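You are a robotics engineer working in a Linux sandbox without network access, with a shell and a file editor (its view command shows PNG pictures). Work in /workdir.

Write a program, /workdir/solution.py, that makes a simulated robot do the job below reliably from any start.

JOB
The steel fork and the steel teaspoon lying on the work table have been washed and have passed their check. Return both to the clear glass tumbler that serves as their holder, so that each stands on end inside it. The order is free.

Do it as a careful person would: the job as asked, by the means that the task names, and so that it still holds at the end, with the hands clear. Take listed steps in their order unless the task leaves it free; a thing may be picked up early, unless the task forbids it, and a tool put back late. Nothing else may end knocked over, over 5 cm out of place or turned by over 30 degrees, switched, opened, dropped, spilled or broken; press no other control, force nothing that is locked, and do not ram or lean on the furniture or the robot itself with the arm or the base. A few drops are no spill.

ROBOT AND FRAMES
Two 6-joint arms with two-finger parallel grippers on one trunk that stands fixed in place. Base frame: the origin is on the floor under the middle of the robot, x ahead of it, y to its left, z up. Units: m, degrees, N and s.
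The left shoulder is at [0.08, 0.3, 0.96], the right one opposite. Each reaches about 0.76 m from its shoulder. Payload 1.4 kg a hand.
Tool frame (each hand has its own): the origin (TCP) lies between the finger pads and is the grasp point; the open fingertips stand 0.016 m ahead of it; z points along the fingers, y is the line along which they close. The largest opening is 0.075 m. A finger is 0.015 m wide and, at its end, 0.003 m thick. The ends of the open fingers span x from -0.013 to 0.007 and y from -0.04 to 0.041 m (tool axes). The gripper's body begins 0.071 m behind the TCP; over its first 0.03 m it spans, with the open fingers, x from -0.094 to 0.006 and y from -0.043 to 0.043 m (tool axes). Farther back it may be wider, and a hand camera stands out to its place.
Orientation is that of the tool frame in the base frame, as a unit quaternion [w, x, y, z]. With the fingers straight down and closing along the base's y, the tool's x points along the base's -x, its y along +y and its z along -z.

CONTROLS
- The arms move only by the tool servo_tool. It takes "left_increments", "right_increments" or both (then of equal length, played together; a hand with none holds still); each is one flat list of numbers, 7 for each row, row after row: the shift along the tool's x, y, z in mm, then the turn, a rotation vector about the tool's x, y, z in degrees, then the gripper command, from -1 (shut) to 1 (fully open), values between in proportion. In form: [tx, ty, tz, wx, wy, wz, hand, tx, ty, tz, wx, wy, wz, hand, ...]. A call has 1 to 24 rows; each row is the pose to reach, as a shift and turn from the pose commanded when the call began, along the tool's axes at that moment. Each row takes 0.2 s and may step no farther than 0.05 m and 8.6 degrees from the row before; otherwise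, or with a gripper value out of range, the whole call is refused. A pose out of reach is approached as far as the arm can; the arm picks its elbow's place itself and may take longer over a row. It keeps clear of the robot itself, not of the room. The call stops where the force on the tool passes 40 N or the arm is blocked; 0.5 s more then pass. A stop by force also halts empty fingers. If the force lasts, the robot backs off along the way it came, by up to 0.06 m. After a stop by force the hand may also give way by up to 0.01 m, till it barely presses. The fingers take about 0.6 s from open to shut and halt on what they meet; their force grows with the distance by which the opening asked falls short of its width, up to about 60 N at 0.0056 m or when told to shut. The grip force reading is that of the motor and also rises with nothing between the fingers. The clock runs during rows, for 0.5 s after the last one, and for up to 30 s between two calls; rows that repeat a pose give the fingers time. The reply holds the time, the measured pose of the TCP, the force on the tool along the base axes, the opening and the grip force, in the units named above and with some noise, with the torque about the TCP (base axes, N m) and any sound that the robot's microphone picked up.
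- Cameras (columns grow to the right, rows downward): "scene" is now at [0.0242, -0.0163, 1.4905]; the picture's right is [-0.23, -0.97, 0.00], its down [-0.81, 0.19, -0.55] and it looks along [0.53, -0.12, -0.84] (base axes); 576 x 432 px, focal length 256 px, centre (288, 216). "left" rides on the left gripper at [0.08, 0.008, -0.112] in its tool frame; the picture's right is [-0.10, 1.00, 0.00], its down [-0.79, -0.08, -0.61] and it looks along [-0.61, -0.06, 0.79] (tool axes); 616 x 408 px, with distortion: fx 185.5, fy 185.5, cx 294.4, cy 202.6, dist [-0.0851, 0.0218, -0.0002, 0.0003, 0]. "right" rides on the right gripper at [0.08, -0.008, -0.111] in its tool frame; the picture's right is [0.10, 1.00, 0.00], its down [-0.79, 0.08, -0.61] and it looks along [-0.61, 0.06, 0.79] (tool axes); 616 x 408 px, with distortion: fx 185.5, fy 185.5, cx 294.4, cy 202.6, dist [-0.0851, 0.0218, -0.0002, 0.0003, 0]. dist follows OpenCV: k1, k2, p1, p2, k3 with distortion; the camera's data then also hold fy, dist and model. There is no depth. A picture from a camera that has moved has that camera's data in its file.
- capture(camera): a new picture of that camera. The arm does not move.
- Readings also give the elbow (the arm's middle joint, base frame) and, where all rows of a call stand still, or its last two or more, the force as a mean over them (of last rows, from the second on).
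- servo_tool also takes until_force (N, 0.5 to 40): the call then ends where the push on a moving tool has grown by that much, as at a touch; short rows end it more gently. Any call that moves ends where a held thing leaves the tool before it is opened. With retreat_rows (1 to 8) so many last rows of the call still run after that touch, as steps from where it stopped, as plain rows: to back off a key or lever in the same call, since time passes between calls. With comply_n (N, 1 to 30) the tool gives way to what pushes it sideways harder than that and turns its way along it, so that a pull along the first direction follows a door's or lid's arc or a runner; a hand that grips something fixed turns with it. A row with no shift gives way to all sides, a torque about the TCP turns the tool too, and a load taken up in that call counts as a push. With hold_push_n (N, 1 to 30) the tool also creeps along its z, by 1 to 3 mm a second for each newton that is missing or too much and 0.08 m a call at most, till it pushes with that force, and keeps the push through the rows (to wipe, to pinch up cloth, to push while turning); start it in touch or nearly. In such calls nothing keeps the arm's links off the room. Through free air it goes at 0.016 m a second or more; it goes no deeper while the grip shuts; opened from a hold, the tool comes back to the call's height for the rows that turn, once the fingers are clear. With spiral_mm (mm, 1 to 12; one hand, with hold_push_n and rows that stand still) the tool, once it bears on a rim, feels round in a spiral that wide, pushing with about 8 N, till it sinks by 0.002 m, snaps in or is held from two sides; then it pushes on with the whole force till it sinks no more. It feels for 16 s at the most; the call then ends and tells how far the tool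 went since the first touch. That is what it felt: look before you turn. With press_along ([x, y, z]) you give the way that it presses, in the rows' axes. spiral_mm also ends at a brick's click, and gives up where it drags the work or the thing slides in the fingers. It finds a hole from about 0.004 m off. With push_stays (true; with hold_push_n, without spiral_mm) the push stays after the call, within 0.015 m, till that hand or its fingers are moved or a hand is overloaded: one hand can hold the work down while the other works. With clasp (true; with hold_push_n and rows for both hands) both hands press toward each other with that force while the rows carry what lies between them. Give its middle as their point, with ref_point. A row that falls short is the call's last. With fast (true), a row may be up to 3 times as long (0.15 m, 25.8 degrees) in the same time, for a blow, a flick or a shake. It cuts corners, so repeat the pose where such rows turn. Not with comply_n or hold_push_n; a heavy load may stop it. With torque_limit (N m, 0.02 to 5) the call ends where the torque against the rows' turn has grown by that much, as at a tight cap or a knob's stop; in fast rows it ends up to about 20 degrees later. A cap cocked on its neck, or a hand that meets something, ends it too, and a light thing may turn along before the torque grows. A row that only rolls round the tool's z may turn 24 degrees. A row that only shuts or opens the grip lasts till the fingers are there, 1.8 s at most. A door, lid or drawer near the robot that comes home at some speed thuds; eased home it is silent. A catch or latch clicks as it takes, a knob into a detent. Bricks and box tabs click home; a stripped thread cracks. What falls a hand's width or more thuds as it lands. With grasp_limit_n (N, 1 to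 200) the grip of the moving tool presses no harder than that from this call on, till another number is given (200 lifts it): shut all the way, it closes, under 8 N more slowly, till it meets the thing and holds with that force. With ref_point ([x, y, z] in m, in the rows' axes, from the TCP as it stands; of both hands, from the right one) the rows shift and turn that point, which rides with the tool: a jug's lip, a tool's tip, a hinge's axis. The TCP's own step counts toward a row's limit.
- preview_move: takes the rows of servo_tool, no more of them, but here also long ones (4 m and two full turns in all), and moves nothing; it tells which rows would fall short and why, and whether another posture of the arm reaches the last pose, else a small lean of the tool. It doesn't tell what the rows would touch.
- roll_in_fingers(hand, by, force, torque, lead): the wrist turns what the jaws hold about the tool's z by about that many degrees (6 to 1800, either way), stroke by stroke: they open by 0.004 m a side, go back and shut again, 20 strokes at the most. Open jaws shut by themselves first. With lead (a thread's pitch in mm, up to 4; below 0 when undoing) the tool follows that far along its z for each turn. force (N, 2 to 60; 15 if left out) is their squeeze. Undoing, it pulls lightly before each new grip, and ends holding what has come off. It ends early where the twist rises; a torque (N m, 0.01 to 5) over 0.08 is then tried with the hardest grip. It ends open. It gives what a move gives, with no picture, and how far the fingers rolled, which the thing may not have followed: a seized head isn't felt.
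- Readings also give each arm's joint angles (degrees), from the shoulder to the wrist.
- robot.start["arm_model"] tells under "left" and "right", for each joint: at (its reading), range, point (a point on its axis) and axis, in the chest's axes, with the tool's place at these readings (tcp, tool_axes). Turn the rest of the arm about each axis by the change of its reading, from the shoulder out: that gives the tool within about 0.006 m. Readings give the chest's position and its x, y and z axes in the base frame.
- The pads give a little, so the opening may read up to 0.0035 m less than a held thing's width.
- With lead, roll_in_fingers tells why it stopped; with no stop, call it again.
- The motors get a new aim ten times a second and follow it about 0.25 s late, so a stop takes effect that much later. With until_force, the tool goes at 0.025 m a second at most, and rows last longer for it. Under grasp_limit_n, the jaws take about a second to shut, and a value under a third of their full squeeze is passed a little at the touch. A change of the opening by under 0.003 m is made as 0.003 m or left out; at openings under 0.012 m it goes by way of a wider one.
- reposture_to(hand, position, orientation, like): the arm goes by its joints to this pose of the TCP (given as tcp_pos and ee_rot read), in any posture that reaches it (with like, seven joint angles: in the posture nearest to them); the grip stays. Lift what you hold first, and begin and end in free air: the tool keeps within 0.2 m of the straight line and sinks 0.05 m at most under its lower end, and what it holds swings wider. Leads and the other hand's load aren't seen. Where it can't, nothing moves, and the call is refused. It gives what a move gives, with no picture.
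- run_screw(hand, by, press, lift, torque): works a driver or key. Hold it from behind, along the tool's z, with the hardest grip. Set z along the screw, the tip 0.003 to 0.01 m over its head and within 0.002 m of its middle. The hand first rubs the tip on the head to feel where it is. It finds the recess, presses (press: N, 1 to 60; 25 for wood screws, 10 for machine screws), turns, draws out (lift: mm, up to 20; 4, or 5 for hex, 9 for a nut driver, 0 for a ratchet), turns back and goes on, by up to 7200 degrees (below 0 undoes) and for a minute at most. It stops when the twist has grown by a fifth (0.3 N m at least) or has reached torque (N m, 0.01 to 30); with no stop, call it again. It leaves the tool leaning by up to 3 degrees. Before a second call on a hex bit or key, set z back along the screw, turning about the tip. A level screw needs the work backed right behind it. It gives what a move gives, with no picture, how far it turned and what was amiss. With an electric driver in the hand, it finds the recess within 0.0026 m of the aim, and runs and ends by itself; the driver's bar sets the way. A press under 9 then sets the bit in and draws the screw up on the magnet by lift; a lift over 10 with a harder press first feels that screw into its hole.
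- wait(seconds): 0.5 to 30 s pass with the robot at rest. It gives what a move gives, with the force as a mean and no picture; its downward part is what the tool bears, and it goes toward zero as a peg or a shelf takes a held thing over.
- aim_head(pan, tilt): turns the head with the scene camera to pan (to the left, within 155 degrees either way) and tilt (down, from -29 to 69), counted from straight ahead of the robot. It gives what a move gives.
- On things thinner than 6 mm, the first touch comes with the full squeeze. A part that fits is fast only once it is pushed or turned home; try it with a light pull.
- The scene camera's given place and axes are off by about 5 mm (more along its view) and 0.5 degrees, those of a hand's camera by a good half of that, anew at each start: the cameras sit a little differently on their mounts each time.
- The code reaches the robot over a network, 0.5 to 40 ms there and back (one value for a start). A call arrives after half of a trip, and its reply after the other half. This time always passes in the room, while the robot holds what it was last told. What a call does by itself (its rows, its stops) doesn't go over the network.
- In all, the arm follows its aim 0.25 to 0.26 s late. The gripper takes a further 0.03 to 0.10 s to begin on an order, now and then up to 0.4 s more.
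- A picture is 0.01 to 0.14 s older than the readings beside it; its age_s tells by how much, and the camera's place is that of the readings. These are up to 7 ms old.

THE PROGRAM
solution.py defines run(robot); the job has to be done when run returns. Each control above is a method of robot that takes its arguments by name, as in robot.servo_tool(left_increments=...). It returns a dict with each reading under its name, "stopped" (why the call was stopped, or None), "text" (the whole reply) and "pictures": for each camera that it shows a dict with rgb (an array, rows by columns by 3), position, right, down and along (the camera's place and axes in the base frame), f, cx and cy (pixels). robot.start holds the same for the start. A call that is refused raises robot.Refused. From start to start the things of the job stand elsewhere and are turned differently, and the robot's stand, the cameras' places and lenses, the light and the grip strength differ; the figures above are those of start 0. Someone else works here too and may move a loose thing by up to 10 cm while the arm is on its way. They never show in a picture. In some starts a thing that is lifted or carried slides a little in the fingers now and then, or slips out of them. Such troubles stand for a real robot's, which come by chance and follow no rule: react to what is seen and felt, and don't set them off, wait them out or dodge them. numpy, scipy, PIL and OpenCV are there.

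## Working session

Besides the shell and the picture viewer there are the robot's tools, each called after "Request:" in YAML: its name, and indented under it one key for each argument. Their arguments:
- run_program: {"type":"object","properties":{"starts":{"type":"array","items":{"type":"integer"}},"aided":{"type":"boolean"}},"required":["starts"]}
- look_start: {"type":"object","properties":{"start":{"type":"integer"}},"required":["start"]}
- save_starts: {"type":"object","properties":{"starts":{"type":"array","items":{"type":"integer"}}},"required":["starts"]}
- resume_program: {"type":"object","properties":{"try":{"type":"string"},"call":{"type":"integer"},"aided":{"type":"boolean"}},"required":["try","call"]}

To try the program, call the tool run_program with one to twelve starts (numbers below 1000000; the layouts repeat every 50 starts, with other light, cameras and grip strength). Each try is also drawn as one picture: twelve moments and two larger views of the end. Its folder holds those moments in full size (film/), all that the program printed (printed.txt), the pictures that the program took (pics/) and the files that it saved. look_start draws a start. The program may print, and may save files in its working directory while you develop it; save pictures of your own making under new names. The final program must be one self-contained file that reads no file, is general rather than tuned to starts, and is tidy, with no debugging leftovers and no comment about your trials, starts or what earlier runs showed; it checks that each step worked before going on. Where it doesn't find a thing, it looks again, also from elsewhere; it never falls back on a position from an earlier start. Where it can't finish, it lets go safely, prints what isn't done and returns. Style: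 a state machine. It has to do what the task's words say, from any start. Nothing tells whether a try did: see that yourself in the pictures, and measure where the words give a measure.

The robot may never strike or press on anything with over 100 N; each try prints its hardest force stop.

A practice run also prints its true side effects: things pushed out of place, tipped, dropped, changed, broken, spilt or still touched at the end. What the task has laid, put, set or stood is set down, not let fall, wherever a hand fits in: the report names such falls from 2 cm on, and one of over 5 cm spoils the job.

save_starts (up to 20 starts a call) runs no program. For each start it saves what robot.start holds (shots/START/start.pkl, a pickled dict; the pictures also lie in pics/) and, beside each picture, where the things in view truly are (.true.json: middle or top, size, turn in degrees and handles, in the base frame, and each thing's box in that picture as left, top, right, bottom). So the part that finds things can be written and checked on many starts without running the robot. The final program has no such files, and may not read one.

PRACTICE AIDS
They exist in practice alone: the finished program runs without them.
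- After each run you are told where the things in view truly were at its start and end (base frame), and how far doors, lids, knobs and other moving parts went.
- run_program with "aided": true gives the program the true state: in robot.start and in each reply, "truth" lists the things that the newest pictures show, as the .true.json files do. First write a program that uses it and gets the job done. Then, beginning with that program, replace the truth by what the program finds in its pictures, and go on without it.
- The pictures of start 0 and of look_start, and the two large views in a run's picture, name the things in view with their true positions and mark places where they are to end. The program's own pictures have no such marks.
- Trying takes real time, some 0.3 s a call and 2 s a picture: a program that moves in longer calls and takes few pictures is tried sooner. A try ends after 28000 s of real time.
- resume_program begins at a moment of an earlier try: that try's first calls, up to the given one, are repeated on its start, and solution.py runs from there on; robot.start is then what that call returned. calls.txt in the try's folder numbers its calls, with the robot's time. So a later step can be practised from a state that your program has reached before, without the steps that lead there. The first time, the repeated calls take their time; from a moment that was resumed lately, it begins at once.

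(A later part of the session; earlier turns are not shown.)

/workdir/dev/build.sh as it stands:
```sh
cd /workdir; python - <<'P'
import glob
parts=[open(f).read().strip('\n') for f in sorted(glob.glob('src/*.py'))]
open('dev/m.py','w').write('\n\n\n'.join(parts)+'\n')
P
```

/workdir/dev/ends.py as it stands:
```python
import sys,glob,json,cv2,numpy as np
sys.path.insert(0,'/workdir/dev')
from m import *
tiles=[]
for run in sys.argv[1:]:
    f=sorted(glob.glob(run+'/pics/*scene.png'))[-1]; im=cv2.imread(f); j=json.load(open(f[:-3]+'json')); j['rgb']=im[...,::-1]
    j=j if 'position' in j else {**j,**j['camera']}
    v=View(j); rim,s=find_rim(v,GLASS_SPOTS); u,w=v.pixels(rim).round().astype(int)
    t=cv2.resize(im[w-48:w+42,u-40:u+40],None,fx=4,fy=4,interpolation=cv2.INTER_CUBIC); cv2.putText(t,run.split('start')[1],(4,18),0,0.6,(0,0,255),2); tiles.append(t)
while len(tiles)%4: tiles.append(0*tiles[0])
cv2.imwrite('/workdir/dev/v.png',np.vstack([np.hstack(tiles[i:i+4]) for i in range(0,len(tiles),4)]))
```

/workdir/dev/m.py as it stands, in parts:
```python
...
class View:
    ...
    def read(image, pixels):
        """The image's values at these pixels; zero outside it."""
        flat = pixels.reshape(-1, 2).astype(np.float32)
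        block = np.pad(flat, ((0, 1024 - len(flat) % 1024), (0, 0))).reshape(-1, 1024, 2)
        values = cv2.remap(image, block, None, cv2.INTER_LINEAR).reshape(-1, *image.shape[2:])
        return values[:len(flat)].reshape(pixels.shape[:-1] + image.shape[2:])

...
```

```bash
cd /workdir; sh dev/build.sh; cp dev/m.py solution.py; python -m pyflakes solution.py 2>&1 | head; python - <<'E'
import ast,re,collections
s=open('solution.py').read(); t=ast.parse(s)
names=set()
for n in ast.walk(t):
    if isinstance(n,(ast.FunctionDef,ast.ClassDef)): names.add(n.name)
    if isinstance(n,ast.Name) and isinstance(n.ctx,ast.Store): names.add(n.id)
    if isinstance(n,ast.Attribute) and isinstance(n.ctx,ast.Store): names.add(n.attr)
print([n for n in names if len(re.findall(r'\b'+n+r'\b',s))<2])
print(len(s.splitlines()), re.findall(r'open\(|truth|pickle|import os',s))
E
grep -n "print(" solution.py
```

```text
python3.13: No module named pyflakes
['__matmul__', '__getitem__']
1355 []
1015:                print(f"Setback in step '{state.__name__}': {trouble}")
1347:                print(f"The {shape.name} stands in the glass.")
1349:                print(f"Not confirmed: the {shape.name} was put in the glass but is not seen.")
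1351:                print(f"Not done: the {shape.name} is not in the glass.")
```

Request:
run_program:
  starts: [412,413,414,415,416,417,418,419,420,421,422,423]

```text
start 412: the program ran to its end; ended at 152 s after 82 calls; force stops 0; side effects: none; picture: runs/044_start412/film.png
truly, at the start (base frame, m): fork middle [0.488, 0.146, 0.911], turned -159.0 degrees; tumbler top [0.709, 0.026, 0.912], turned -48.0 degrees; teaspoon middle [0.509, -0.023, 0.907], turned 127.0 degrees; cutlery drawer middle [0.556, 0.127, 0.768], slid to 0.0 (shut 0.0, open 0.34); utensil drawer middle [0.556, -0.45, 0.768], slid to 0.0 (shut 0.0, open 0.34)
truly, at the end (base frame, m): fork middle [0.737, 0.013, 0.99], turned 154.0 degrees; tumbler top [0.709, 0.026, 0.912], turned -48.0 degrees; teaspoon middle [0.738, 0.021, 0.975], turned -140.0 degrees
truly, parts that move: cutlery drawer slides from 0 (shut) to 340 (open) mm: 0 at the start, 0 to 0 on the way, 0 at the end; utensil drawer slides from 0 (shut) to 340 (open) mm: 0 at the start, 0 to 0 on the way, 0 at the end; wooden jar lid turns from 0 (shut) to 125 (open) degrees: -0 at the start, -0 to -0 on the way, -0 at the end; wire clamp lever turns from 0 (shut) to 155 (open) degrees: -0 at the start, -0 to -0 on the way, -0 at the end
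The teaspoon stands in the glass.
The fork stands in the glass.

start 413: the program ran to its end; ended at 158 s after 88 calls; force stops 0; side effects: none; picture: runs/044_start413/film.png
truly, at the start (base frame, m): fork middle [0.411, 0.077, 0.911], turned -120.0 degrees; tumbler top [0.614, 0.146, 0.912], turned -104.0 degrees; teaspoon middle [0.525, 0.004, 0.907], turned -84.0 degrees; tumbler middle [0.614, 0.146, 0.946], turned -104.0 degrees; cutlery drawer middle [0.506, 0.127, 0.768], slid to 0.0 (shut 0.0, open 0.34); utensil drawer middle [0.506, -0.45, 0.768], slid to 0.0 (shut 0.0, open 0.34)
truly, at the end (base frame, m): fork middle [0.644, 0.137, 0.991], turned 165.0 degrees; teaspoon middle [0.643, 0.151, 0.975], turned -119.0 degrees; utensil drawer middle [0.506, -0.45, 0.768], slid to 0.0 (shut 0.0, open 0.34)
truly, parts that move: cutlery drawer slides from 0 (shut) to 340 (open) mm: 0 at the start, 0 to 0 on the way, 0 at the end; utensil drawer slides from 0 (shut) to 340 (open) mm: 0 at the start, 0 to 0 on the way, 0 at the end; wire clamp bow slides from 0 (shut) to 9 (open) mm: 1.5 at the start, 1.5 to 1.5 on the way, 1.5 at the end; wire clamp lever turns from 0 (shut) to 155 (open) degrees: -0 at the start, -0 to -0 on the way, -0 at the end; wooden jar lid turns from 0 (shut) to 125 (open) degrees: -0 at the start, -0 to -0 on the way, -0 at the end; wire clamp loop turns from 0 (shut) to 235 (open) degrees: -0.3 at the start, -0.3 to -0.3 on the way, -0.3 at the end
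The teaspoon stands in the glass.
The fork stands in the glass.

start 414: the program ran to its end; ended at 135 s after 77 calls; force stops 0; side effects: none; picture: runs/044_start414/film.png
truly, at the start (base frame, m): fork middle [0.35, 0.243, 0.911], turned 51.0 degrees; tumbler top [0.549, 0.105, 0.912], turned 172.0 degrees; teaspoon middle [0.466, -0.073, 0.907], turned -141.0 degrees; tumbler middle [0.549, 0.105, 0.946], turned 172.0 degrees; utensil drawer middle [0.506, -0.5, 0.768], slid to 0.0 (shut 0.0, open 0.34); cutlery drawer middle [0.506, 0.077, 0.768], slid to 0.0 (shut 0.0, open 0.34)
truly, at the end (base frame, m): fork middle [0.578, 0.094, 0.99], turned 160.0 degrees; tumbler top [0.549, 0.105, 0.912], turned 172.0 degrees; teaspoon middle [0.578, 0.109, 0.976], turned -116.0 degrees; utensil drawer middle [0.506, -0.5, 0.768], slid to 0.0 (shut 0.0, open 0.34)
truly, parts that move: utensil drawer slides from 0 (shut) to 340 (open) mm: 0 at the start, 0 to 0 on the way, 0 at the end; cutlery drawer slides from 0 (shut) to 340 (open) mm: 0 at the start, 0 to 0 on the way, 0 at the end; wire clamp bow slides from 0 (shut) to 9 (open) mm: 1.5 at the start, 1.5 to 1.5 on the way, 1.5 at the end; wire clamp lever turns from 0 (shut) to 155 (open) degrees: -0 at the start, -0 to -0 on the way, -0 at the end; wooden jar lid turns from 0 (shut) to 125 (open) degrees: -0 at the start, -0 to -0 on the way, -0 at the end
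The teaspoon stands in the glass.
The fork stands in the glass.

start 415: the program ran to its end; ended at 174 s after 91 calls; force stops 0; side effects: none; picture: runs/044_start415/film.png
truly, at the start (base frame, m): fork middle [0.427, 0.056, 0.911], turned -72.0 degrees; tumbler top [0.761, -0.084, 0.912], turned 2.0 degrees; teaspoon middle [0.595, -0.109, 0.907], turned 42.0 degrees; cutlery drawer middle [0.556, 0.077, 0.768], slid to 0.0 (shut 0.0, open 0.34); utensil drawer middle [0.556, -0.5, 0.768], slid to 0.0 (shut 0.0, open 0.34)
truly, at the end (base frame, m): fork middle [0.79, -0.078, 0.992], turned -169.0 degrees; tumbler top [0.761, -0.084, 0.912], turned 2.0 degrees; teaspoon middle [0.79, -0.079, 0.975], turned 144.0 degrees; utensil drawer middle [0.556, -0.5, 0.768], slid to 0.0 (shut 0.0, open 0.34)
truly, parts that move: cutlery drawer slides from 0 (shut) to 340 (open) mm: 0 at the start, 0 to 0 on the way, 0 at the end; utensil drawer slides from 0 (shut) to 340 (open) mm: 0 at the start, 0 to 0 on the way, 0 at the end; wire clamp lever turns from 0 (shut) to 155 (open) degrees: -0 at the start, -0 to -0 on the way, -0 at the end; wooden jar lid turns from 0 (shut) to 125 (open) degrees: -0 at the start, -0 to -0 on the way, -0 at the end; wire clamp loop turns from 0 (shut) to 235 (open) degrees: -0.3 at the start, -0.3 to -0.3 on the way, -0.3 at the end; wire clamp bow slides from 0 (shut) to 9 (open) mm: 1.5 at the start, 1.5 to 1.5 on the way, 1.5 at the end
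The teaspoon stands in the glass.
The fork stands in the glass.

start 416: the program ran to its end; ended at 169 s after 90 calls; force stops 0; side effects: none; picture: runs/044_start416/film.png
truly, at the start (base frame, m): fork middle [0.494, 0.064, 0.911], turned 140.0 degrees; tumbler top [0.733, -0.176, 0.912], turned 101.0 degrees; teaspoon middle [0.438, -0.217, 0.907], turned 113.0 degrees; utensil drawer middle [0.606, -0.55, 0.768], slid to 0.0 (shut 0.0, open 0.34); cutlery drawer middle [0.606, 0.027, 0.768], slid to 0.0 (shut 0.0, open 0.34); tumbler middle [0.733, -0.176, 0.946], turned 101.0 degrees
truly, at the end (base frame, m): fork middle [0.763, -0.167, 0.99], turned -165.0 degrees; tumbler top [0.733, -0.176, 0.912], turned 102.0 degrees; teaspoon middle [0.761, -0.181, 0.976], turned 117.0 degrees
truly, parts that move: utensil drawer slides from 0 (shut) to 340 (open) mm: 0 at the start, 0 to 0 on the way, 0 at the end; cutlery drawer slides from 0 (shut) to 340 (open) mm: 0 at the start, 0 to 0 on the way, 0 at the end; wire clamp lever turns from 0 (shut) to 155 (open) degrees: -0 at the start, -0 to -0 on the way, -0 at the end; wire clamp bow slides from 0 (shut) to 9 (open) mm: 1.5 at the start, 1.5 to 1.5 on the way, 1.5 at the end; wooden jar lid turns from 0 (shut) to 125 (open) degrees: -0 at the start, -0 to -0 on the way, -0 at the end; wire clamp loop turns from 0 (shut) to 235 (open) degrees: -0.3 at the start, -0.3 to -0.3 on the way, -0.3 at the end
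The teaspoon stands in the glass.
The fork stands in the glass.

start 417: the program ran to its end; ended at 174 s after 95 calls; force stops 0; side effects: none; picture: runs/044_start417/film.png
truly, at the start (base frame, m): fork middle [0.451, 0.126, 0.911], turned 48.0 degrees; tumbler top [0.753, -0.033, 0.912], turned -25.0 degrees; teaspoon middle [0.458, -0.1, 0.907], turned 61.0 degrees; utensil drawer middle [0.506, -0.5, 0.768], slid to 0.0 (shut 0.0, open 0.34); cutlery drawer middle [0.506, 0.077, 0.768], slid to 0.0 (shut 0.0, open 0.34)
truly, at the end (base frame, m): fork middle [0.778, -0.05, 0.991], turned 146.0 degrees; tumbler top [0.753, -0.033, 0.912], turned -25.0 degrees; teaspoon middle [0.779, -0.046, 0.975], turned -157.0 degrees; utensil drawer middle [0.506, -0.5, 0.768], slid to 0.0 (shut 0.0, open 0.34)
truly, parts that move: utensil drawer slides from 0 (shut) to 340 (open) mm: 0 at the start, 0 to 0 on the way, 0 at the end; cutlery drawer slides from 0 (shut) to 340 (open) mm: 0 at the start, 0 to 0 on the way, 0 at the end; wire clamp lever turns from 0 (shut) to 155 (open) degrees: -0 at the start, -0 to -0 on the way, -0 at the end; wire clamp bow slides from 0 (shut) to 9 (open) mm: 1.5 at the start, 1.5 to 1.5 on the way, 1.5 at the end; wooden jar lid turns from 0 (shut) to 125 (open) degrees: -0 at the start, -0 to -0 on the way, -0 at the end; wire clamp loop turns from 0 (shut) to 235 (open) degrees: -0.3 at the start, -0.3 to -0.3 on the way, -0.3 at the end
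The teaspoon stands in the glass.
The fork stands in the glass.

start 418: the program ran to its end; ended at 368 s after 185 calls; force stops 2, the hardest at 40 N; side effects: none; picture: runs/044_start418/film.png
truly, at the start (base frame, m): fork middle [0.59, 0.122, 0.911], turned 13.0 degrees; tumbler top [0.768, -0.087, 0.912], turned 160.0 degrees; teaspoon middle [0.576, -0.116, 0.907], turned -16.0 degrees; cutlery drawer middle [0.556, 0.077, 0.768], slid to 0.0 (shut 0.0, open 0.34); utensil drawer middle [0.556, -0.5, 0.768], slid to 0.0 (shut 0.0, open 0.34)
truly, at the end (base frame, m): fork middle [0.797, -0.077, 0.991], turned -162.0 degrees; tumbler top [0.768, -0.087, 0.912], turned 160.0 degrees; teaspoon middle [0.798, -0.082, 0.978], turned 171.0 degrees; utensil drawer middle [0.556, -0.5, 0.768], slid to 0.0 (shut 0.0, open 0.34)
truly, parts that move: cutlery drawer slides from 0 (shut) to 340 (open) mm: 0 at the start, 0 to 0 on the way, 0 at the end; utensil drawer slides from 0 (shut) to 340 (open) mm: 0 at the start, 0 to 0 on the way, 0 at the end; wire clamp lever turns from 0 (shut) to 155 (open) degrees: -0 at the start, -0 to -0 on the way, -0 at the end; wooden jar lid turns from 0 (shut) to 125 (open) degrees: -0 at the start, -0 to -0 on the way, -0 at the end; wire clamp bow slides from 0 (shut) to 9 (open) mm: 1.5 at the start, 1.5 to 1.5 on the way, 1.5 at the end; wire clamp loop turns from 0 (shut) to 235 (open) degrees: -0.3 at the start, -0.3 to -0.3 on the way, -0.3 at the end
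Setback in step 'approach': the teaspoon is not where it was seen
Setback in step 'lay': the right hand was stopped: stopped in row 2 (right hand): the force on the tool passed its limit at 40 N (the readings are from after the stop); the commanded pose is now the measured one
Setback in step 'recover': the right hand was stopped: stopped in row 5 (right hand): the force on the tool passed its limit at 40 N (the readings are from after the stop); the commanded pose is now the measured one
Setback in step 'sight': the right hand was stopped: stopped in row 8 (right hand): the held thing left the tool; the commanded pose is now the measured one
The teaspoon stands in the glass.
The fork stands in the glass.

start 419: the program ran to its end; ended at 110 s after 65 calls; force stops 0; side effects: none; picture: runs/044_start419/film.png
truly, at the start (base frame, m): fork middle [0.352, 0.159, 0.911], turned 92.0 degrees; tumbler top [0.554, 0.038, 0.912], turned -55.0 degrees; teaspoon middle [0.437, -0.23, 0.907], turned -144.0 degrees; tumbler middle [0.554, 0.038, 0.946], turned -55.0 degrees; utensil drawer middle [0.506, -0.5, 0.768], slid to 0.0 (shut 0.0, open 0.34); cutlery drawer middle [0.506, 0.077, 0.768], slid to 0.0 (shut 0.0, open 0.34)
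truly, at the end (base frame, m): fork middle [0.581, 0.023, 0.99], turned 153.0 degrees; tumbler top [0.554, 0.038, 0.912], turned -55.0 degrees; teaspoon middle [0.583, 0.031, 0.976], turned -145.0 degrees; utensil drawer middle [0.506, -0.5, 0.768], slid to 0.0 (shut 0.0, open 0.34)
truly, parts that move: utensil drawer slides from 0 (shut) to 340 (open) mm: 0 at the start, 0 to 0 on the way, 0 at the end; cutlery drawer slides from 0 (shut) to 340 (open) mm: 0 at the start, 0 to 0 on the way, 0 at the end; wire clamp lever turns from 0 (shut) to 155 (open) degrees: -0 at the start, -0 to -0 on the way, -0 at the end; wire clamp bow slides from 0 (shut) to 9 (open) mm: 1.5 at the start, 1.5 to 1.5 on the way, 1.5 at the end; wooden jar lid turns from 0 (shut) to 125 (open) degrees: -0 at the start, -0 to -0 on the way, -0 at the end; wire clamp loop turns from 0 (shut) to 235 (open) degrees: -0.3 at the start, -0.3 to -0.3 on the way, -0.3 at the end
The teaspoon stands in the glass.
The fork stands in the glass.

start 420: the program ran to its end; ended at 193 s after 107 calls; force stops 0; side effects: none; picture: runs/044_start420/film.png
truly, at the start (base frame, m): fork middle [0.611, 0.333, 0.911], turned -76.0 degrees; tumbler top [0.662, -0.044, 0.912], turned 98.0 degrees; teaspoon middle [0.466, -0.061, 0.907], turned 0.0 degrees; utensil drawer middle [0.606, -0.45, 0.768], slid to 0.0 (shut 0.0, open 0.34); cutlery drawer middle [0.606, 0.127, 0.768], slid to 0.0 (shut 0.0, open 0.34); tumbler middle [0.662, -0.044, 0.946], turned 98.0 degrees
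truly, at the end (base frame, m): fork middle [0.689, -0.059, 0.99], turned 152.0 degrees; teaspoon middle [0.69, -0.051, 0.976], turned -142.0 degrees
truly, parts that move: utensil drawer slides from 0 (shut) to 340 (open) mm: 0 at the start, 0 to 0 on the way, 0 at the end; cutlery drawer slides from 0 (shut) to 340 (open) mm: 0 at the start, 0 to 0 on the way, 0 at the end; wire clamp lever turns from 0 (shut) to 155 (open) degrees: -0 at the start, -0 to -0 on the way, -0 at the end; wire clamp bow slides from 0 (shut) to 9 (open) mm: 1.5 at the start, 1.5 to 1.5 on the way, 1.5 at the end; wire clamp loop turns from 0 (shut) to 235 (open) degrees: -0.3 at the start, -0.3 to -0.3 on the way, -0.3 at the end; wooden jar lid turns from 0 (shut) to 125 (open) degrees: -0 at the start, -0 to -0 on the way, -0 at the end
The teaspoon stands in the glass.
The fork stands in the glass.

start 421: the program ran to its end; ended at 113 s after 66 calls; force stops 0; side effects: none; picture: runs/044_start421/film.png
truly, at the start (base frame, m): fork middle [0.386, 0.151, 0.911], turned 138.0 degrees; tumbler top [0.569, -0.063, 0.912], turned -38.0 degrees; teaspoon middle [0.416, -0.069, 0.907], turned -82.0 degrees; utensil drawer middle [0.506, -0.5, 0.768], slid to 0.0 (shut 0.0, open 0.34); cutlery drawer middle [0.506, 0.077, 0.768], slid to 0.0 (shut 0.0, open 0.34)
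truly, at the end (base frame, m): fork middle [0.595, -0.08, 0.99], turned 148.0 degrees; teaspoon middle [0.598, -0.065, 0.976], turned -129.0 degrees; utensil drawer middle [0.506, -0.5, 0.768], slid to 0.0 (shut 0.0, open 0.34)
truly, parts that move: utensil drawer slides from 0 (shut) to 340 (open) mm: 0 at the start, 0 to 0 on the way, 0 at the end; cutlery drawer slides from 0 (shut) to 340 (open) mm: 0 at the start, 0 to 0 on the way, 0 at the end; wire clamp bow slides from 0 (shut) to 9 (open) mm: 1.5 at the start, 1.5 to 1.5 on the way, 1.5 at the end; wire clamp lever turns from 0 (shut) to 155 (open) degrees: -0 at the start, -0 to -0 on the way, -0 at the end; wooden jar lid turns from 0 (shut) to 125 (open) degrees: -0 at the start, -0 to -0 on the way, -0 at the end
The teaspoon stands in the glass.
The fork stands in the glass.

start 422: the program ran to its end; ended at 134 s after 74 calls; force stops 0; side effects: none; picture: runs/044_start422/film.png
truly, at the start (base frame, m): fork middle [0.489, 0.14, 0.911], turned 57.0 degrees; tumbler top [0.695, -0.025, 0.912], turned -89.0 degrees; teaspoon middle [0.532, -0.255, 0.907], turned 83.0 degrees; cutlery drawer middle [0.556, 0.077, 0.768], slid to 0.0 (shut 0.0, open 0.34); utensil drawer middle [0.556, -0.5, 0.768], slid to 0.0 (shut 0.0, open 0.34)
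truly, at the end (base frame, m): fork middle [0.716, -0.047, 0.99], turned 134.0 degrees; tumbler top [0.694, -0.025, 0.912], turned -88.0 degrees; teaspoon middle [0.723, -0.034, 0.976], turned -145.0 degrees; utensil drawer middle [0.556, -0.5, 0.768], slid to 0.0 (shut 0.0, open 0.34)
truly, parts that move: cutlery drawer slides from 0 (shut) to 340 (open) mm: 0 at the start, 0 to 0 on the way, 0 at the end; utensil drawer slides from 0 (shut) to 340 (open) mm: 0 at the start, 0 to 0 on the way, 0 at the end; wire clamp lever turns from 0 (shut) to 155 (open) degrees: -0 at the start, -0 to -0 on the way, -0 at the end; wooden jar lid turns from 0 (shut) to 125 (open) degrees: -0 at the start, -0 to -0 on the way, -0 at the end; wire clamp loop turns from 0 (shut) to 235 (open) degrees: -0.3 at the start, -0.3 to -0.3 on the way, -0.3 at the end; wire clamp bow slides from 0 (shut) to 9 (open) mm: 1.5 at the start, 1.5 to 1.5 on the way, 1.5 at the end
The teaspoon stands in the glass.
The fork stands in the glass.

start 423: the program ran to its end; ended at 129 s after 73 calls; force stops 0; side effects: none; picture: runs/044_start423/film.png
truly, at the start (base frame, m): fork middle [0.415, 0.218, 0.911], turned -91.0 degrees; tumbler top [0.6, -0.061, 0.912], turned -38.0 degrees; teaspoon middle [0.402, -0.137, 0.907], turned 140.0 degrees; cutlery drawer middle [0.506, 0.127, 0.768], slid to 0.0 (shut 0.0, open 0.34); utensil drawer middle [0.506, -0.45, 0.768], slid to 0.0 (shut 0.0, open 0.34)
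truly, at the end (base frame, m): fork middle [0.628, -0.074, 0.99], turned 155.0 degrees; teaspoon middle [0.629, -0.063, 0.976], turned -132.0 degrees; utensil drawer middle [0.506, -0.45, 0.768], slid to 0.0 (shut 0.0, open 0.34)
truly, parts that move: cutlery drawer slides from 0 (shut) to 340 (open) mm: 0 at the start, 0 to 0 on the way, 0 at the end; utensil drawer slides from 0 (shut) to 340 (open) mm: 0 at the start, 0 to 0 on the way, 0 at the end; wire clamp lever turns from 0 (shut) to 155 (open) degrees: -0 at the start, -0 to -0 on the way, -0 at the end; wire clamp bow slides from 0 (shut) to 9 (open) mm: 1.5 at the start, 1.5 to 1.5 on the way, 1.5 at the end; wooden jar lid turns from 0 (shut) to 125 (open) degrees: -0 at the start, -0 to -0 on the way, -0 at the end; wire clamp loop turns from 0 (shut) to 235 (open) degrees: -0.3 at the start, -0.3 to -0.3 on the way, -0.3 at the end
Setback in step 'approach': the teaspoon is not where it was seen
The teaspoon stands in the glass.
The fork stands in the glass.
```

```bash
cd /workdir; cp solution.py dev/final_044.py; python dev/ends.py runs/044*; ls runs/044_start418 runs/044_start418/pics; cat runs/044_start418/calls.txt | cut -c1-200 | head -120
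```

```text
runs/044_start418:
calls.txt
film
film.png
pics
printed.txt
solution.py

runs/044_start418/pics:
000_left.json
000_left.png
000_right.json
000_right.png
000_scene.json
000_scene.png
007_scene.json
007_scene.png
010_right.json
010_right.png
014_scene.json
014_scene.png
018_right.json
018_right.png
024_right.json
024_right.png
046_scene.json
046_scene.png
050_right.json
050_right.png
059_right.json
059_right.png
073_scene.json
073_scene.png
077_right.json
077_right.png
085_right.json
085_right.png
090_right.json
090_right.png
094_scene.json
094_scene.png
112_scene.json
112_scene.png
116_left.json
116_left.png
124_left.json
124_left.png
139_scene.json
139_scene.png
142_right.json
142_right.png
148_right.json
148_right.png
158_scene.json
158_scene.png
161_right.json
161_right.png
169_right.json
169_right.png
182_scene.json
182_scene.png
185_right.json
185_right.png
190_right.json
190_right.png
195_right.json
195_right.png
199_scene.json
199_scene.png
217_scene.json
217_scene.png
1 2.1 s servo_tool
2 4.2 s servo_tool
3 8.0 s servo_tool
4 11.5 s servo_tool
5 12.6 s aim_head
6 12.6 s capture
7 20.2 s servo_tool
8 20.2 s capture
9 27.4 s servo_tool
10 28.4 s aim_head
11 28.4 s capture
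12 34.0 s servo_tool
13 37.3 s servo_tool
14 37.3 s capture
15 40.4 s servo_tool
16 43.3 s servo_tool
17 44.3 s servo_tool
18 45.2 s servo_tool
19 45.2 s capture
20 47.6 s servo_tool
21 50.5 s servo_tool
22 51.3 s servo_tool
23 52.1 s reposture_to
24 54.0 s servo_tool
25 56.1 s servo_tool
26 56.9 s reposture_to
27 58.9 s servo_tool
28 60.2 s servo_tool
29 63.7 s servo_tool
30 64.7 s servo_tool
31 67.2 s servo_tool
32 70.3 s servo_tool
33 73.7 s servo_tool
34 77.0 s servo_tool
35 78.0 s aim_head
36 78.0 s capture
37 83.7 s servo_tool
38 87.0 s servo_tool
39 87.0 s capture
40 89.9 s servo_tool
41 91.4 s servo_tool
42 93.7 s servo_tool
43 97.7 s servo_tool
44 98.6 s servo_tool
45 99.5 s servo_tool
46 99.5 s capture
47 101.7 s servo_tool
48 104.0 s servo_tool
49 108.6 s servo_tool
50 110.1 s servo_tool
51 110.8 s servo_tool
52 111.5 s servo_tool
53 113.5 s servo_tool
54 115.0 s servo_tool
55 119.1 s servo_tool
56 120.1 s aim_head
57 120.1 s capture
58 125.3 s servo_tool
59 129.2 s servo_tool
60 129.2 s capture
61 131.0 s servo_tool
62 132.7 s servo_tool
63 133.6 s servo_tool
64 134.5 s servo_tool
65 135.4 s servo_tool
66 136.4 s servo_tool
67 136.4 s capture
68 139.8 s servo_tool
69 141.5 s servo_tool
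70 146.1 s servo_tool
71 146.1 s capture
72 149.6 s servo_tool
73 152.9 s servo_tool
74 153.6 s servo_tool
75 153.6 s capture
76 155.6 s servo_tool
77 157.5 s servo_tool
78 158.6 s servo_tool
79 159.8 s servo_tool
80 161.1 s servo_tool
81 162.3 s servo_tool
82 163.4 s servo_tool
83 164.3 s servo_tool
84 165.8 s servo_tool
85 167.8 s servo_tool
86 171.1 s servo_tool
87 174.4 s servo_tool
88 179.6 s servo_tool
89 180.6 s aim_head
90 180.6 s capture
91 187.3 s servo_tool
92 190.7 s servo_tool
93 190.7 s capture
94 192.8 s servo_tool
95 194.1 s servo_tool
96 195.4 s servo_tool
97 197.9 s servo_tool
98 198.8 s servo_tool
99 199.7 s servo_tool
100 200.7 s servo_tool
101 200.7 s capture
102 204.1 s servo_tool
103 207.3 s servo_tool
104 212.1 s servo_tool
105 214.0 s servo_tool
106 214.9 s servo_tool
107 215.9 s servo_tool
108 217.8 s servo_tool
109 219.7 s servo_tool
110 223.5 s servo_tool
111 227.2 s servo_tool
112 228.2 s aim_head
113 228.2 s capture
114 233.7 s servo_tool
115 237.4 s servo_tool
116 237.4 s capture
117 239.7 s servo_tool
118 242.0 s servo_tool
119 242.9 s servo_tool
120 243.6 s servo_tool
```

View /workdir/dev/v.png

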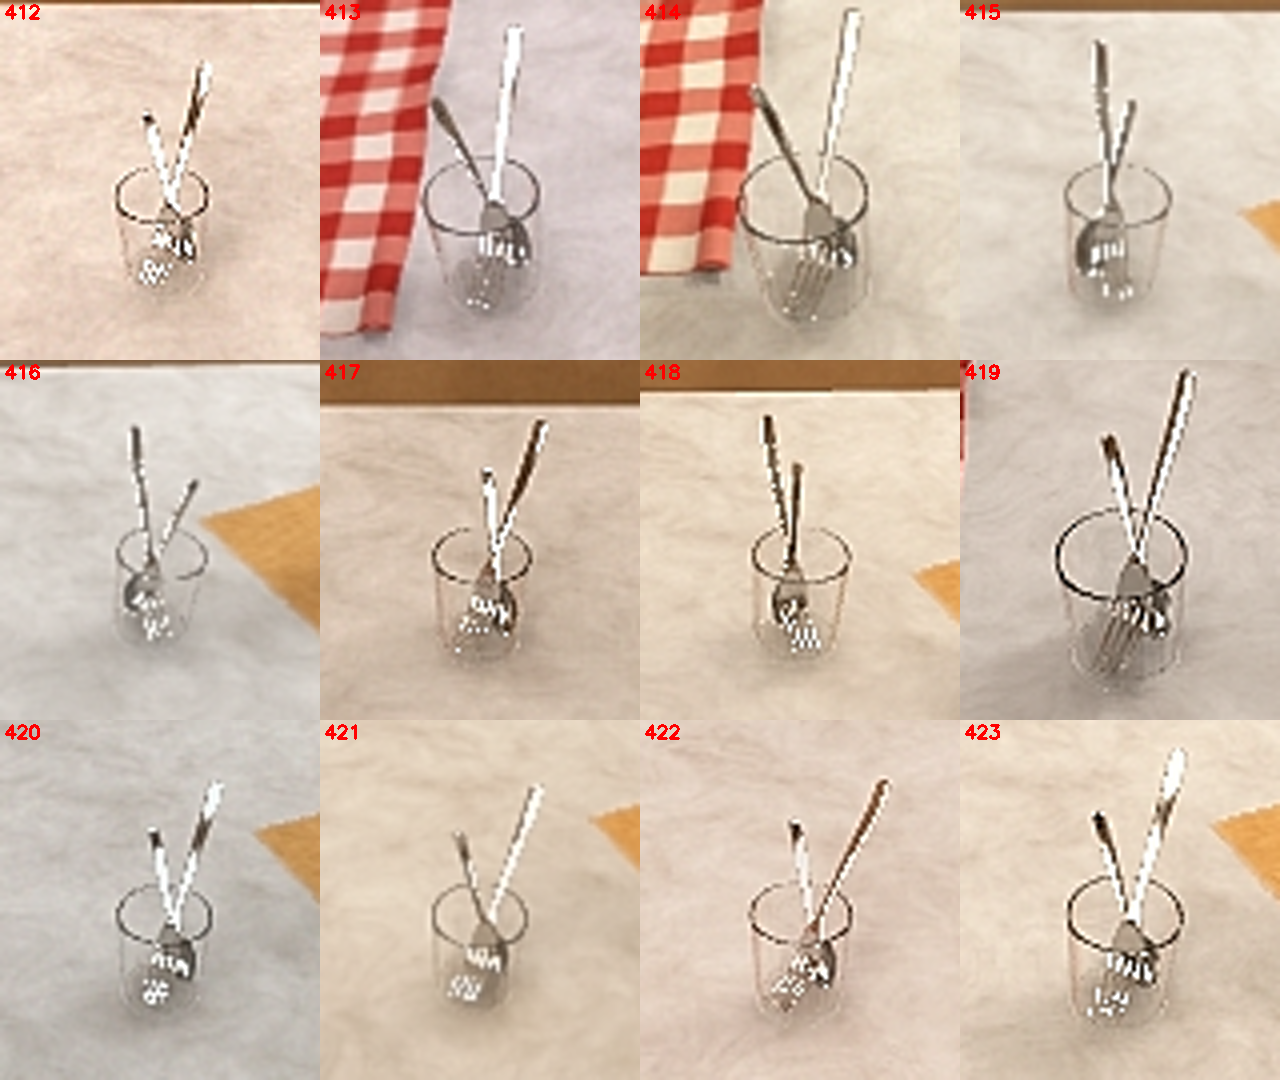

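View /workdir/runs/044_start418/film.png

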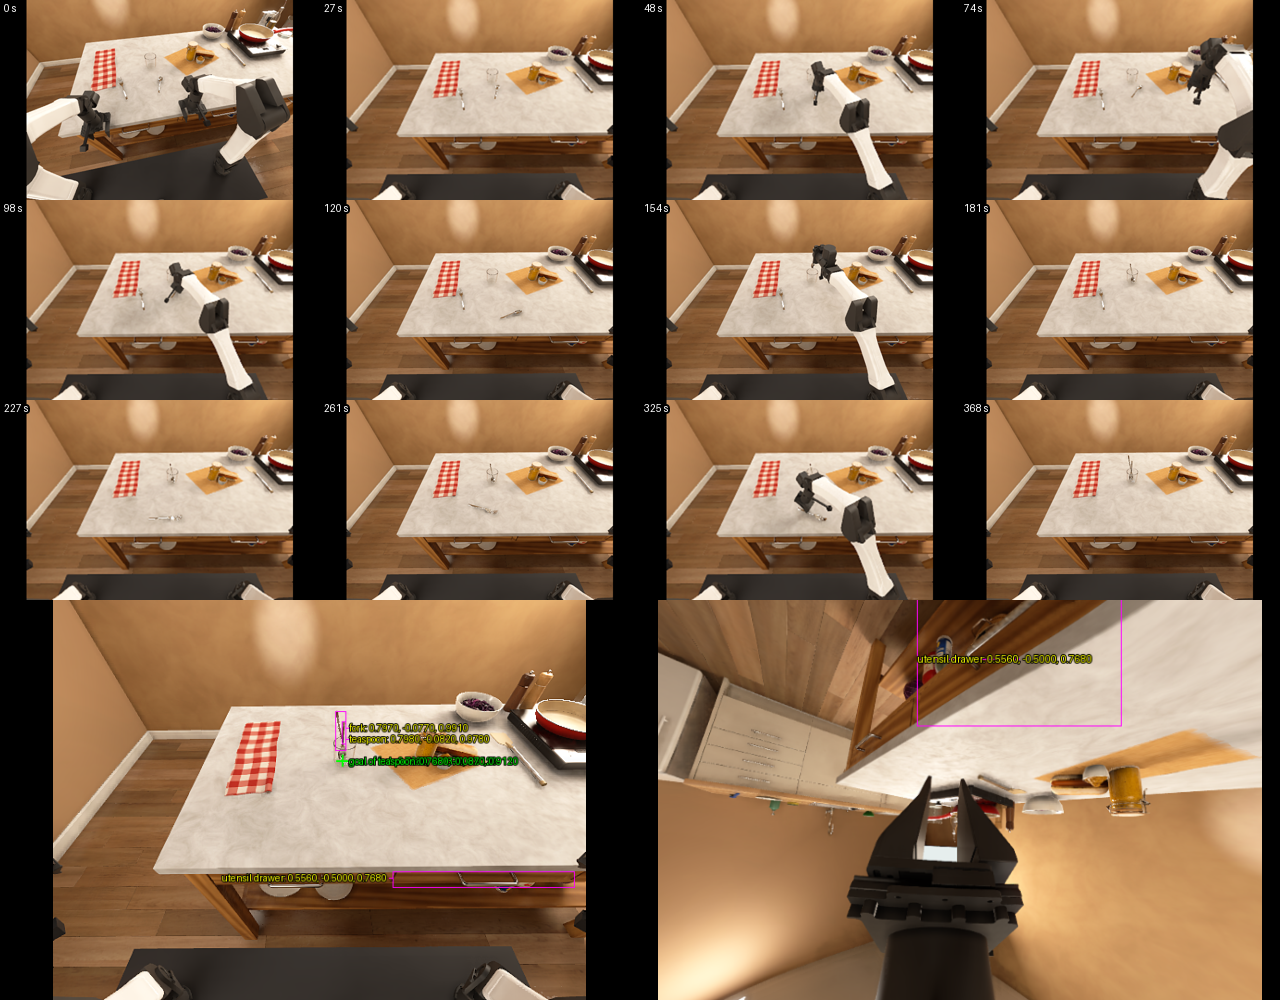

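```bash
cd /workdir; cat > solution.py <<'E'
def run(robot):
    s = robot.start
    for k, v in s.items():
        if k not in ("pictures", "arm_model", "text", "truth") and not k.startswith("left"):
            print(k, v)
    for t in s.get("truth", []):
        if t["name"] in ("teaspoon", "tumbler"):
            print({k: t[k] for k in t if k in ("name", "centre", "top", "yaw", "tilt", "foot_top_z")})
E
```

```text
(no output)
```

Request:
resume_program:
  try: "044_start418"
  call: 20
  aided: true

```text
start 418: the program ran to its end; ended at 48 s after 0 calls; force stops 0; side effects: teaspoon is still touched; picture: runs/045_start418/film.png
truly, at the start (base frame, m): fork middle [0.59, 0.122, 0.911], turned 13.0 degrees; tumbler top [0.768, -0.087, 0.912], turned 160.0 degrees; teaspoon middle [0.576, -0.116, 0.907], turned -16.0 degrees; cutlery drawer middle [0.556, 0.077, 0.768], slid to 0.0 (shut 0.0, open 0.34); utensil drawer middle [0.556, -0.5, 0.768], slid to 0.0 (shut 0.0, open 0.34)
truly, at the end (base frame, m): fork middle [0.59, 0.122, 0.911], turned 13.0 degrees; tumbler top [0.768, -0.087, 0.912], turned 160.0 degrees; teaspoon middle [0.652, -0.111, 0.907], turned -18.0 degrees; tumbler middle [0.768, -0.087, 0.946], turned 160.0 degrees; cutlery drawer middle [0.556, 0.077, 0.768], slid to 0.0 (shut 0.0, open 0.34); wire clamp lever middle [0.791, -0.363, 0.982], turned to -0.0 degrees (shut 0.0, open 155.0); wire clamp bow middle [0.792, -0.367, 1.021], slid to 0.0015 (shut 0.0, open 0.009); clip-top mustard jar middle [0.8, -0.399, 0.957], turned -76.0 degrees; wooden jar lid middle [0.8, -0.4, 1.021], turned to -0.0 degrees (shut 0.0, open 125.0); burlap cloth middle [0.814, -0.421, 0.901], its own corners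 [[0.617, -0.314, 0.901], [0.767, -0.641, 0.901], [1.012, -0.528, 0.901], [0.865, -0.2, 0.901]], 100% lying open; little mustard dish middle [0.745, -0.457, 0.918], turned -91.0 degrees; heap of mustard middle [0.745, -0.456, 0.927]; red checked tea towel middle [0.84, 0.256, 0.901], its own corners [[0.602, 0.324, 0.901], [0.604, 0.319, 0.903], [1.061, 0.34, 0.903], [1.063, 0.342, 0.901]], 54% lying open; frankfurter sausage middle [0.8, -0.503, 0.927]; utensil drawer middle [0.556, -0.5, 0.768], slid to 0.0 (shut 0.0, open 0.34); hot dog bun middle [0.806, -0.51, 0.931]
truly, parts that move: cutlery drawer slides from 0 (shut) to 340 (open) mm: 0 at the start, 0 to 0 on the way, 0 at the end; utensil drawer slides from 0 (shut) to 340 (open) mm: 0 at the start, 0 to 0 on the way, 0 at the end; wire clamp lever turns from 0 (shut) to 155 (open) degrees: -0 at the start, -0 to -0 on the way, -0 at the end; wooden jar lid turns from 0 (shut) to 125 (open) degrees: -0 at the start, -0 to -0 on the way, -0 at the end; wire clamp bow slides from 0 (shut) to 9 (open) mm: 1.5 at the start, 1.5 to 1.5 on the way, 1.5 at the end
stopped None
time 47.6
right_tcp_pos [0.6453, -0.1047, 0.9258]
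right_ee_rot [0.352, 0.144, 0.924, 0.038]
right_wrist_force [-13.6, -5.4, -0.3]
right_mean force [2.52, 0.65, 2.67]
right_ft_torque [-0.05, -0.12, -0.01]
right_width 0.005
right_finger_force 29.5
right_joint angles [20.3, 57.8, 0.0, 38.0, 45.0, 105.0, 32.7]
right_elbow [0.2881, -0.2161, 1.1009]
right joints allow a turn about the tool's z of [80.0, -150.0]
chest position [0.0001, -0.0001, 0.9602]
chest axes [[1.0, 0.0, 0.0], [0.0, 1.0, 0.0], [0.0, 0.0, 1.0]]
head pan, tilt [-0.1, 48.0]
{'name': 'tumbler', 'top': [0.768, -0.087, 0.912], 'yaw': 160.0}
{'name': 'teaspoon', 'centre': [0.652, -0.111, 0.907], 'yaw': -18.0, 'tilt': 14, 'foot_top_z': [0.896, 0.918]}
{'name': 'tumbler', 'centre': [0.768, -0.087, 0.946], 'yaw': 160.0, 'tilt': 0, 'foot_top_z': [0.9, 0.992]}
```

Request:
resume_program:
  try: "044_start418"
  call: 21
  aided: true

```text
start 418: the program ran to its end; ended at 50 s after 0 calls; force stops 0; side effects: teaspoon is still touched; picture: runs/046_start418/film.png
truly, at the start (base frame, m): fork middle [0.59, 0.122, 0.911], turned 13.0 degrees; tumbler top [0.768, -0.087, 0.912], turned 160.0 degrees; teaspoon middle [0.576, -0.116, 0.907], turned -16.0 degrees; cutlery drawer middle [0.556, 0.077, 0.768], slid to 0.0 (shut 0.0, open 0.34); utensil drawer middle [0.556, -0.5, 0.768], slid to 0.0 (shut 0.0, open 0.34)
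truly, at the end (base frame, m): fork middle [0.59, 0.122, 0.911], turned 13.0 degrees; tumbler top [0.768, -0.087, 0.912], turned 160.0 degrees; teaspoon middle [0.64, -0.116, 0.91], turned -19.0 degrees; tumbler middle [0.768, -0.087, 0.946], turned 160.0 degrees; cutlery drawer middle [0.556, 0.077, 0.768], slid to 0.0 (shut 0.0, open 0.34); wire clamp lever middle [0.791, -0.363, 0.982], turned to -0.0 degrees (shut 0.0, open 155.0); wire clamp bow middle [0.792, -0.367, 1.021], slid to 0.0015 (shut 0.0, open 0.009); clip-top mustard jar middle [0.8, -0.399, 0.957], turned -76.0 degrees; wooden jar lid middle [0.8, -0.4, 1.021], turned to -0.0 degrees (shut 0.0, open 125.0); burlap cloth middle [0.814, -0.421, 0.901], its own corners [[0.617, -0.314, 0.901], [0.767, -0.641, 0.901], [1.012, -0.528, 0.901], [0.865, -0.2, 0.901]], 100% lying open; heap of mustard middle [0.745, -0.456, 0.927]; little mustard dish middle [0.745, -0.457, 0.918], turned -91.0 degrees; utensil drawer middle [0.556, -0.5, 0.768], slid to 0.0 (shut 0.0, open 0.34); frankfurter sausage middle [0.8, -0.503, 0.927]; red checked tea towel middle [0.84, 0.256, 0.901], its own corners [[0.602, 0.324, 0.901], [0.604, 0.319, 0.903], [1.061, 0.34, 0.903], [1.063, 0.342, 0.901]], 54% lying open; hot dog bun middle [0.806, -0.51, 0.931]
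truly, parts that move: cutlery drawer slides from 0 (shut) to 340 (open) mm: 0 at the start, 0 to 0 on the way, 0 at the end; utensil drawer slides from 0 (shut) to 340 (open) mm: 0 at the start, 0 to 0 on the way, 0 at the end; wire clamp lever turns from 0 (shut) to 155 (open) degrees: -0 at the start, -0 to -0 on the way, -0 at the end; wire clamp loop turns from 0 (shut) to 235 (open) degrees: -0.3 at the start, -0.3 to -0.3 on the way, -0.3 at the end; wire clamp bow slides from 0 (shut) to 9 (open) mm: 1.5 at the start, 1.5 to 1.5 on the way, 1.5 at the end; wooden jar lid turns from 0 (shut) to 125 (open) degrees: -0 at the start, -0 to -0 on the way, -0 at the end
stopped None
time 50.5
right_tcp_pos [0.6415, -0.1057, 0.9329]
right_ee_rot [0.334, 0.143, 0.931, 0.028]
right_wrist_force [3.6, 1.9, -0.4]
right_ft_torque [-0.06, 0.05, -0.02]
right_width 0.0048
right_finger_force 29.2
right_joint angles [20.3, 64.0, 0.0, 23.0, 56.3, 105.0, 32.7]
right_elbow [0.3008, -0.21, 1.076]
right joints allow a turn about the tool's z of [80.0, 0.0]
chest position [0.0001, -0.0001, 0.9602]
chest axes [[1.0, 0.0, 0.0], [0.0, 1.0, 0.0], [0.0, 0.0, 1.0]]
head pan, tilt [-0.1, 48.0]
{'name': 'tumbler', 'top': [0.768, -0.087, 0.912], 'yaw': 160.0}
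{'name': 'teaspoon', 'centre': [0.64, -0.116, 0.91], 'yaw': -19.0, 'tilt': 20, 'foot_top_z': [0.895, 0.924]}
{'name': 'tumbler', 'centre': [0.768, -0.087, 0.946], 'yaw': 160.0, 'tilt': 0, 'foot_top_z': [0.9, 0.992]}
```

Request:
resume_program:
  try: "044_start418"
  call: 22
  aided: true

```text
start 418: the program ran to its end; ended at 51 s after 0 calls; force stops 1, the hardest at 40 N; side effects: teaspoon is still touched; picture: runs/047_start418/film.png
truly, at the start (base frame, m): fork middle [0.59, 0.122, 0.911], turned 13.0 degrees; tumbler top [0.768, -0.087, 0.912], turned 160.0 degrees; teaspoon middle [0.576, -0.116, 0.907], turned -16.0 degrees; cutlery drawer middle [0.556, 0.077, 0.768], slid to 0.0 (shut 0.0, open 0.34); utensil drawer middle [0.556, -0.5, 0.768], slid to 0.0 (shut 0.0, open 0.34)
truly, at the end (base frame, m): fork middle [0.59, 0.122, 0.911], turned 13.0 degrees; tumbler top [0.768, -0.087, 0.912], turned 160.0 degrees; teaspoon middle [0.64, -0.116, 0.914], turned -19.0 degrees; tumbler middle [0.768, -0.087, 0.946], turned 160.0 degrees; cutlery drawer middle [0.556, 0.077, 0.768], slid to 0.0 (shut 0.0, open 0.34); wire clamp lever middle [0.791, -0.363, 0.982], turned to -0.0 degrees (shut 0.0, open 155.0); wire clamp bow middle [0.792, -0.367, 1.021], slid to 0.0015 (shut 0.0, open 0.009); clip-top mustard jar middle [0.8, -0.399, 0.957], turned -76.0 degrees; wooden jar lid middle [0.8, -0.4, 1.021], turned to -0.0 degrees (shut 0.0, open 125.0); burlap cloth middle [0.814, -0.421, 0.901], its own corners [[0.617, -0.314, 0.901], [0.767, -0.641, 0.901], [1.012, -0.528, 0.901], [0.865, -0.2, 0.901]], 100% lying open; heap of mustard middle [0.745, -0.456, 0.927]; little mustard dish middle [0.745, -0.457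, 0.918], turned -91.0 degrees; frankfurter sausage middle [0.8, -0.503, 0.927]; utensil drawer middle [0.556, -0.5, 0.768], slid to 0.0 (shut 0.0, open 0.34); red checked tea towel middle [0.84, 0.256, 0.901], its own corners [[0.602, 0.324, 0.901], [0.604, 0.319, 0.903], [1.061, 0.34, 0.903], [1.063, 0.342, 0.901]], 54% lying open; hot dog bun middle [0.806, -0.51, 0.931]
truly, parts that move: cutlery drawer slides from 0 (shut) to 340 (open) mm: 0 at the start, 0 to 0 on the way, 0 at the end; utensil drawer slides from 0 (shut) to 340 (open) mm: 0 at the start, 0 to 0 on the way, 0 at the end; wire clamp lever turns from 0 (shut) to 155 (open) degrees: -0 at the start, -0 to -0 on the way, -0 at the end; wire clamp loop turns from 0 (shut) to 235 (open) degrees: -0.3 at the start, -0.3 to -0.3 on the way, -0.3 at the end; wire clamp bow slides from 0 (shut) to 9 (open) mm: 1.5 at the start, 1.5 to 1.5 on the way, 1.5 at the end; wooden jar lid turns from 0 (shut) to 125 (open) degrees: -0 at the start, -0 to -0 on the way, -0 at the end
stopped stopped in row 2 (right hand): the force on the tool passed its limit at 40 N (the readings are from after the stop); the commanded pose is now the measured one
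time 51.3
right_tcp_pos [0.6404, -0.1063, 0.9359]
right_ee_rot [0.334, 0.144, 0.931, 0.028]
right_wrist_force [-3.0, -0.7, -0.2]
right_ft_torque [0.06, -0.06, 0.0]
right_width 0.005
right_finger_force 29.6
right_joint angles [20.3, 63.8, 0.0, 22.8, 56.8, 105.1, 32.9]
right_elbow [0.3008, -0.211, 1.077]
right joints allow a turn about the tool's z of [80.0, -10.0]
chest position [0.0002, -0.0001, 0.9602]
chest axes [[1.0, 0.0, -0.0001], [0.0, 1.0, 0.0], [0.0001, 0.0, 1.0]]
head pan, tilt [-0.1, 48.0]
stops so far 1, the hardest at 40 N
stopped in row 2 (right hand) the force on the tool passed its limit at 40 N (the readings are from after the stop); the commanded pose is now the measured one
{'name': 'tumbler', 'top': [0.768, -0.087, 0.912], 'yaw': 160.0}
{'name': 'teaspoon', 'centre': [0.64, -0.116, 0.914], 'yaw': -19.0, 'tilt': 16, 'foot_top_z': [0.901, 0.928]}
{'name': 'tumbler', 'centre': [0.768, -0.087, 0.946], 'yaw': 160.0, 'tilt': 0, 'foot_top_z': [0.9, 0.992]}
```

Request:
resume_program:
  try: "044_start418"
  call: 25
  aided: true

```text
start 418: the program ran to its end; ended at 56 s after 0 calls; force stops 1, the hardest at 40 N; side effects: teaspoon is still touched; picture: runs/048_start418/film.png
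truly, at the start (base frame, m): fork middle [0.59, 0.122, 0.911], turned 13.0 degrees; tumbler top [0.768, -0.087, 0.912], turned 160.0 degrees; teaspoon middle [0.576, -0.116, 0.907], turned -16.0 degrees; cutlery drawer middle [0.556, 0.077, 0.768], slid to 0.0 (shut 0.0, open 0.34); utensil drawer middle [0.556, -0.5, 0.768], slid to 0.0 (shut 0.0, open 0.34)
truly, at the end (base frame, m): fork middle [0.59, 0.122, 0.911], turned 13.0 degrees; tumbler top [0.768, -0.087, 0.912], turned 160.0 degrees; teaspoon middle [0.637, -0.116, 0.916], turned -20.0 degrees; tumbler middle [0.768, -0.087, 0.946], turned 160.0 degrees; cutlery drawer middle [0.556, 0.077, 0.768], slid to 0.0 (shut 0.0, open 0.34); wire clamp lever middle [0.791, -0.363, 0.982], turned to -0.0 degrees (shut 0.0, open 155.0); wire clamp loop middle [0.792, -0.368, 1.005], turned to -0.3 degrees (shut 0.0, open 235.0); wire clamp bow middle [0.792, -0.367, 1.021], slid to 0.0015 (shut 0.0, open 0.009); clip-top mustard jar middle [0.8, -0.399, 0.957], turned -76.0 degrees; wooden jar lid middle [0.8, -0.4, 1.021], turned to -0.0 degrees (shut 0.0, open 125.0); burlap cloth middle [0.814, -0.421, 0.901], its own corners [[0.617, -0.314, 0.901], [0.767, -0.641, 0.901], [1.012, -0.528, 0.901], [0.865, -0.2, 0.901]], 100% lying open; heap of mustard middle [0.745, -0.456, 0.927]; little mustard dish middle [0.745, -0.457, 0.918], turned -91.0 degrees; utensil drawer middle [0.556, -0.5, 0.768], slid to 0.0 (shut 0.0, open 0.34); frankfurter sausage middle [0.8, -0.503, 0.927]; red checked tea towel middle [0.84, 0.256, 0.901], its own corners [[0.602, 0.324, 0.901], [0.604, 0.319, 0.903], [1.061, 0.34, 0.903], [1.063, 0.342, 0.901]], 54% lying open
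truly, parts that move: cutlery drawer slides from 0 (shut) to 340 (open) mm: 0 at the start, 0 to 0 on the way, 0 at the end; utensil drawer slides from 0 (shut) to 340 (open) mm: 0 at the start, 0 to 0 on the way, 0 at the end; wire clamp lever turns from 0 (shut) to 155 (open) degrees: -0 at the start, -0 to -0 on the way, -0 at the end; wire clamp loop turns from 0 (shut) to 235 (open) degrees: -0.3 at the start, -0.3 to -0.3 on the way, -0.3 at the end; wire clamp bow slides from 0 (shut) to 9 (open) mm: 1.5 at the start, 1.5 to 1.5 on the way, 1.5 at the end; wooden jar lid turns from 0 (shut) to 125 (open) degrees: -0 at the start, -0 to -0 on the way, -0 at the end
stopped None
time 55.8
right_tcp_pos [0.6389, -0.106, 0.9389]
right_ee_rot [0.333, 0.143, 0.932, 0.03]
right_wrist_force [-6.9, -1.9, -2.7]
right_ft_torque [-0.06, 0.07, -0.01]
right_width 0.0048
right_finger_force 28.9
right_joint angles [20.3, 63.3, 0.0, 23.0, 57.1, 104.8, 32.9]
right_elbow [0.2998, -0.211, 1.079]
right joints allow a turn about the tool's z of [80.0, 0.0]
chest position [0.0001, -0.0001, 0.9602]
chest axes [[1.0, 0.0, 0.0], [0.0, 1.0, 0.0], [0.0, 0.0, 1.0]]
head pan, tilt [-0.1, 48.0]
stops so far 1, the hardest at 40 N
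{'name': 'tumbler', 'top': [0.768, -0.087, 0.912], 'yaw': 160.0}
{'name': 'teaspoon', 'centre': [0.637, -0.116, 0.916], 'yaw': -20.0, 'tilt': 21, 'foot_top_z': [0.902, 0.93]}
{'name': 'tumbler', 'centre': [0.768, -0.087, 0.946], 'yaw': 160.0, 'tilt': 0, 'foot_top_z': [0.9, 0.992]}
```

```bash
cd /workdir; cp dev/final_044.py solution.py
```

```text
(no output)
```

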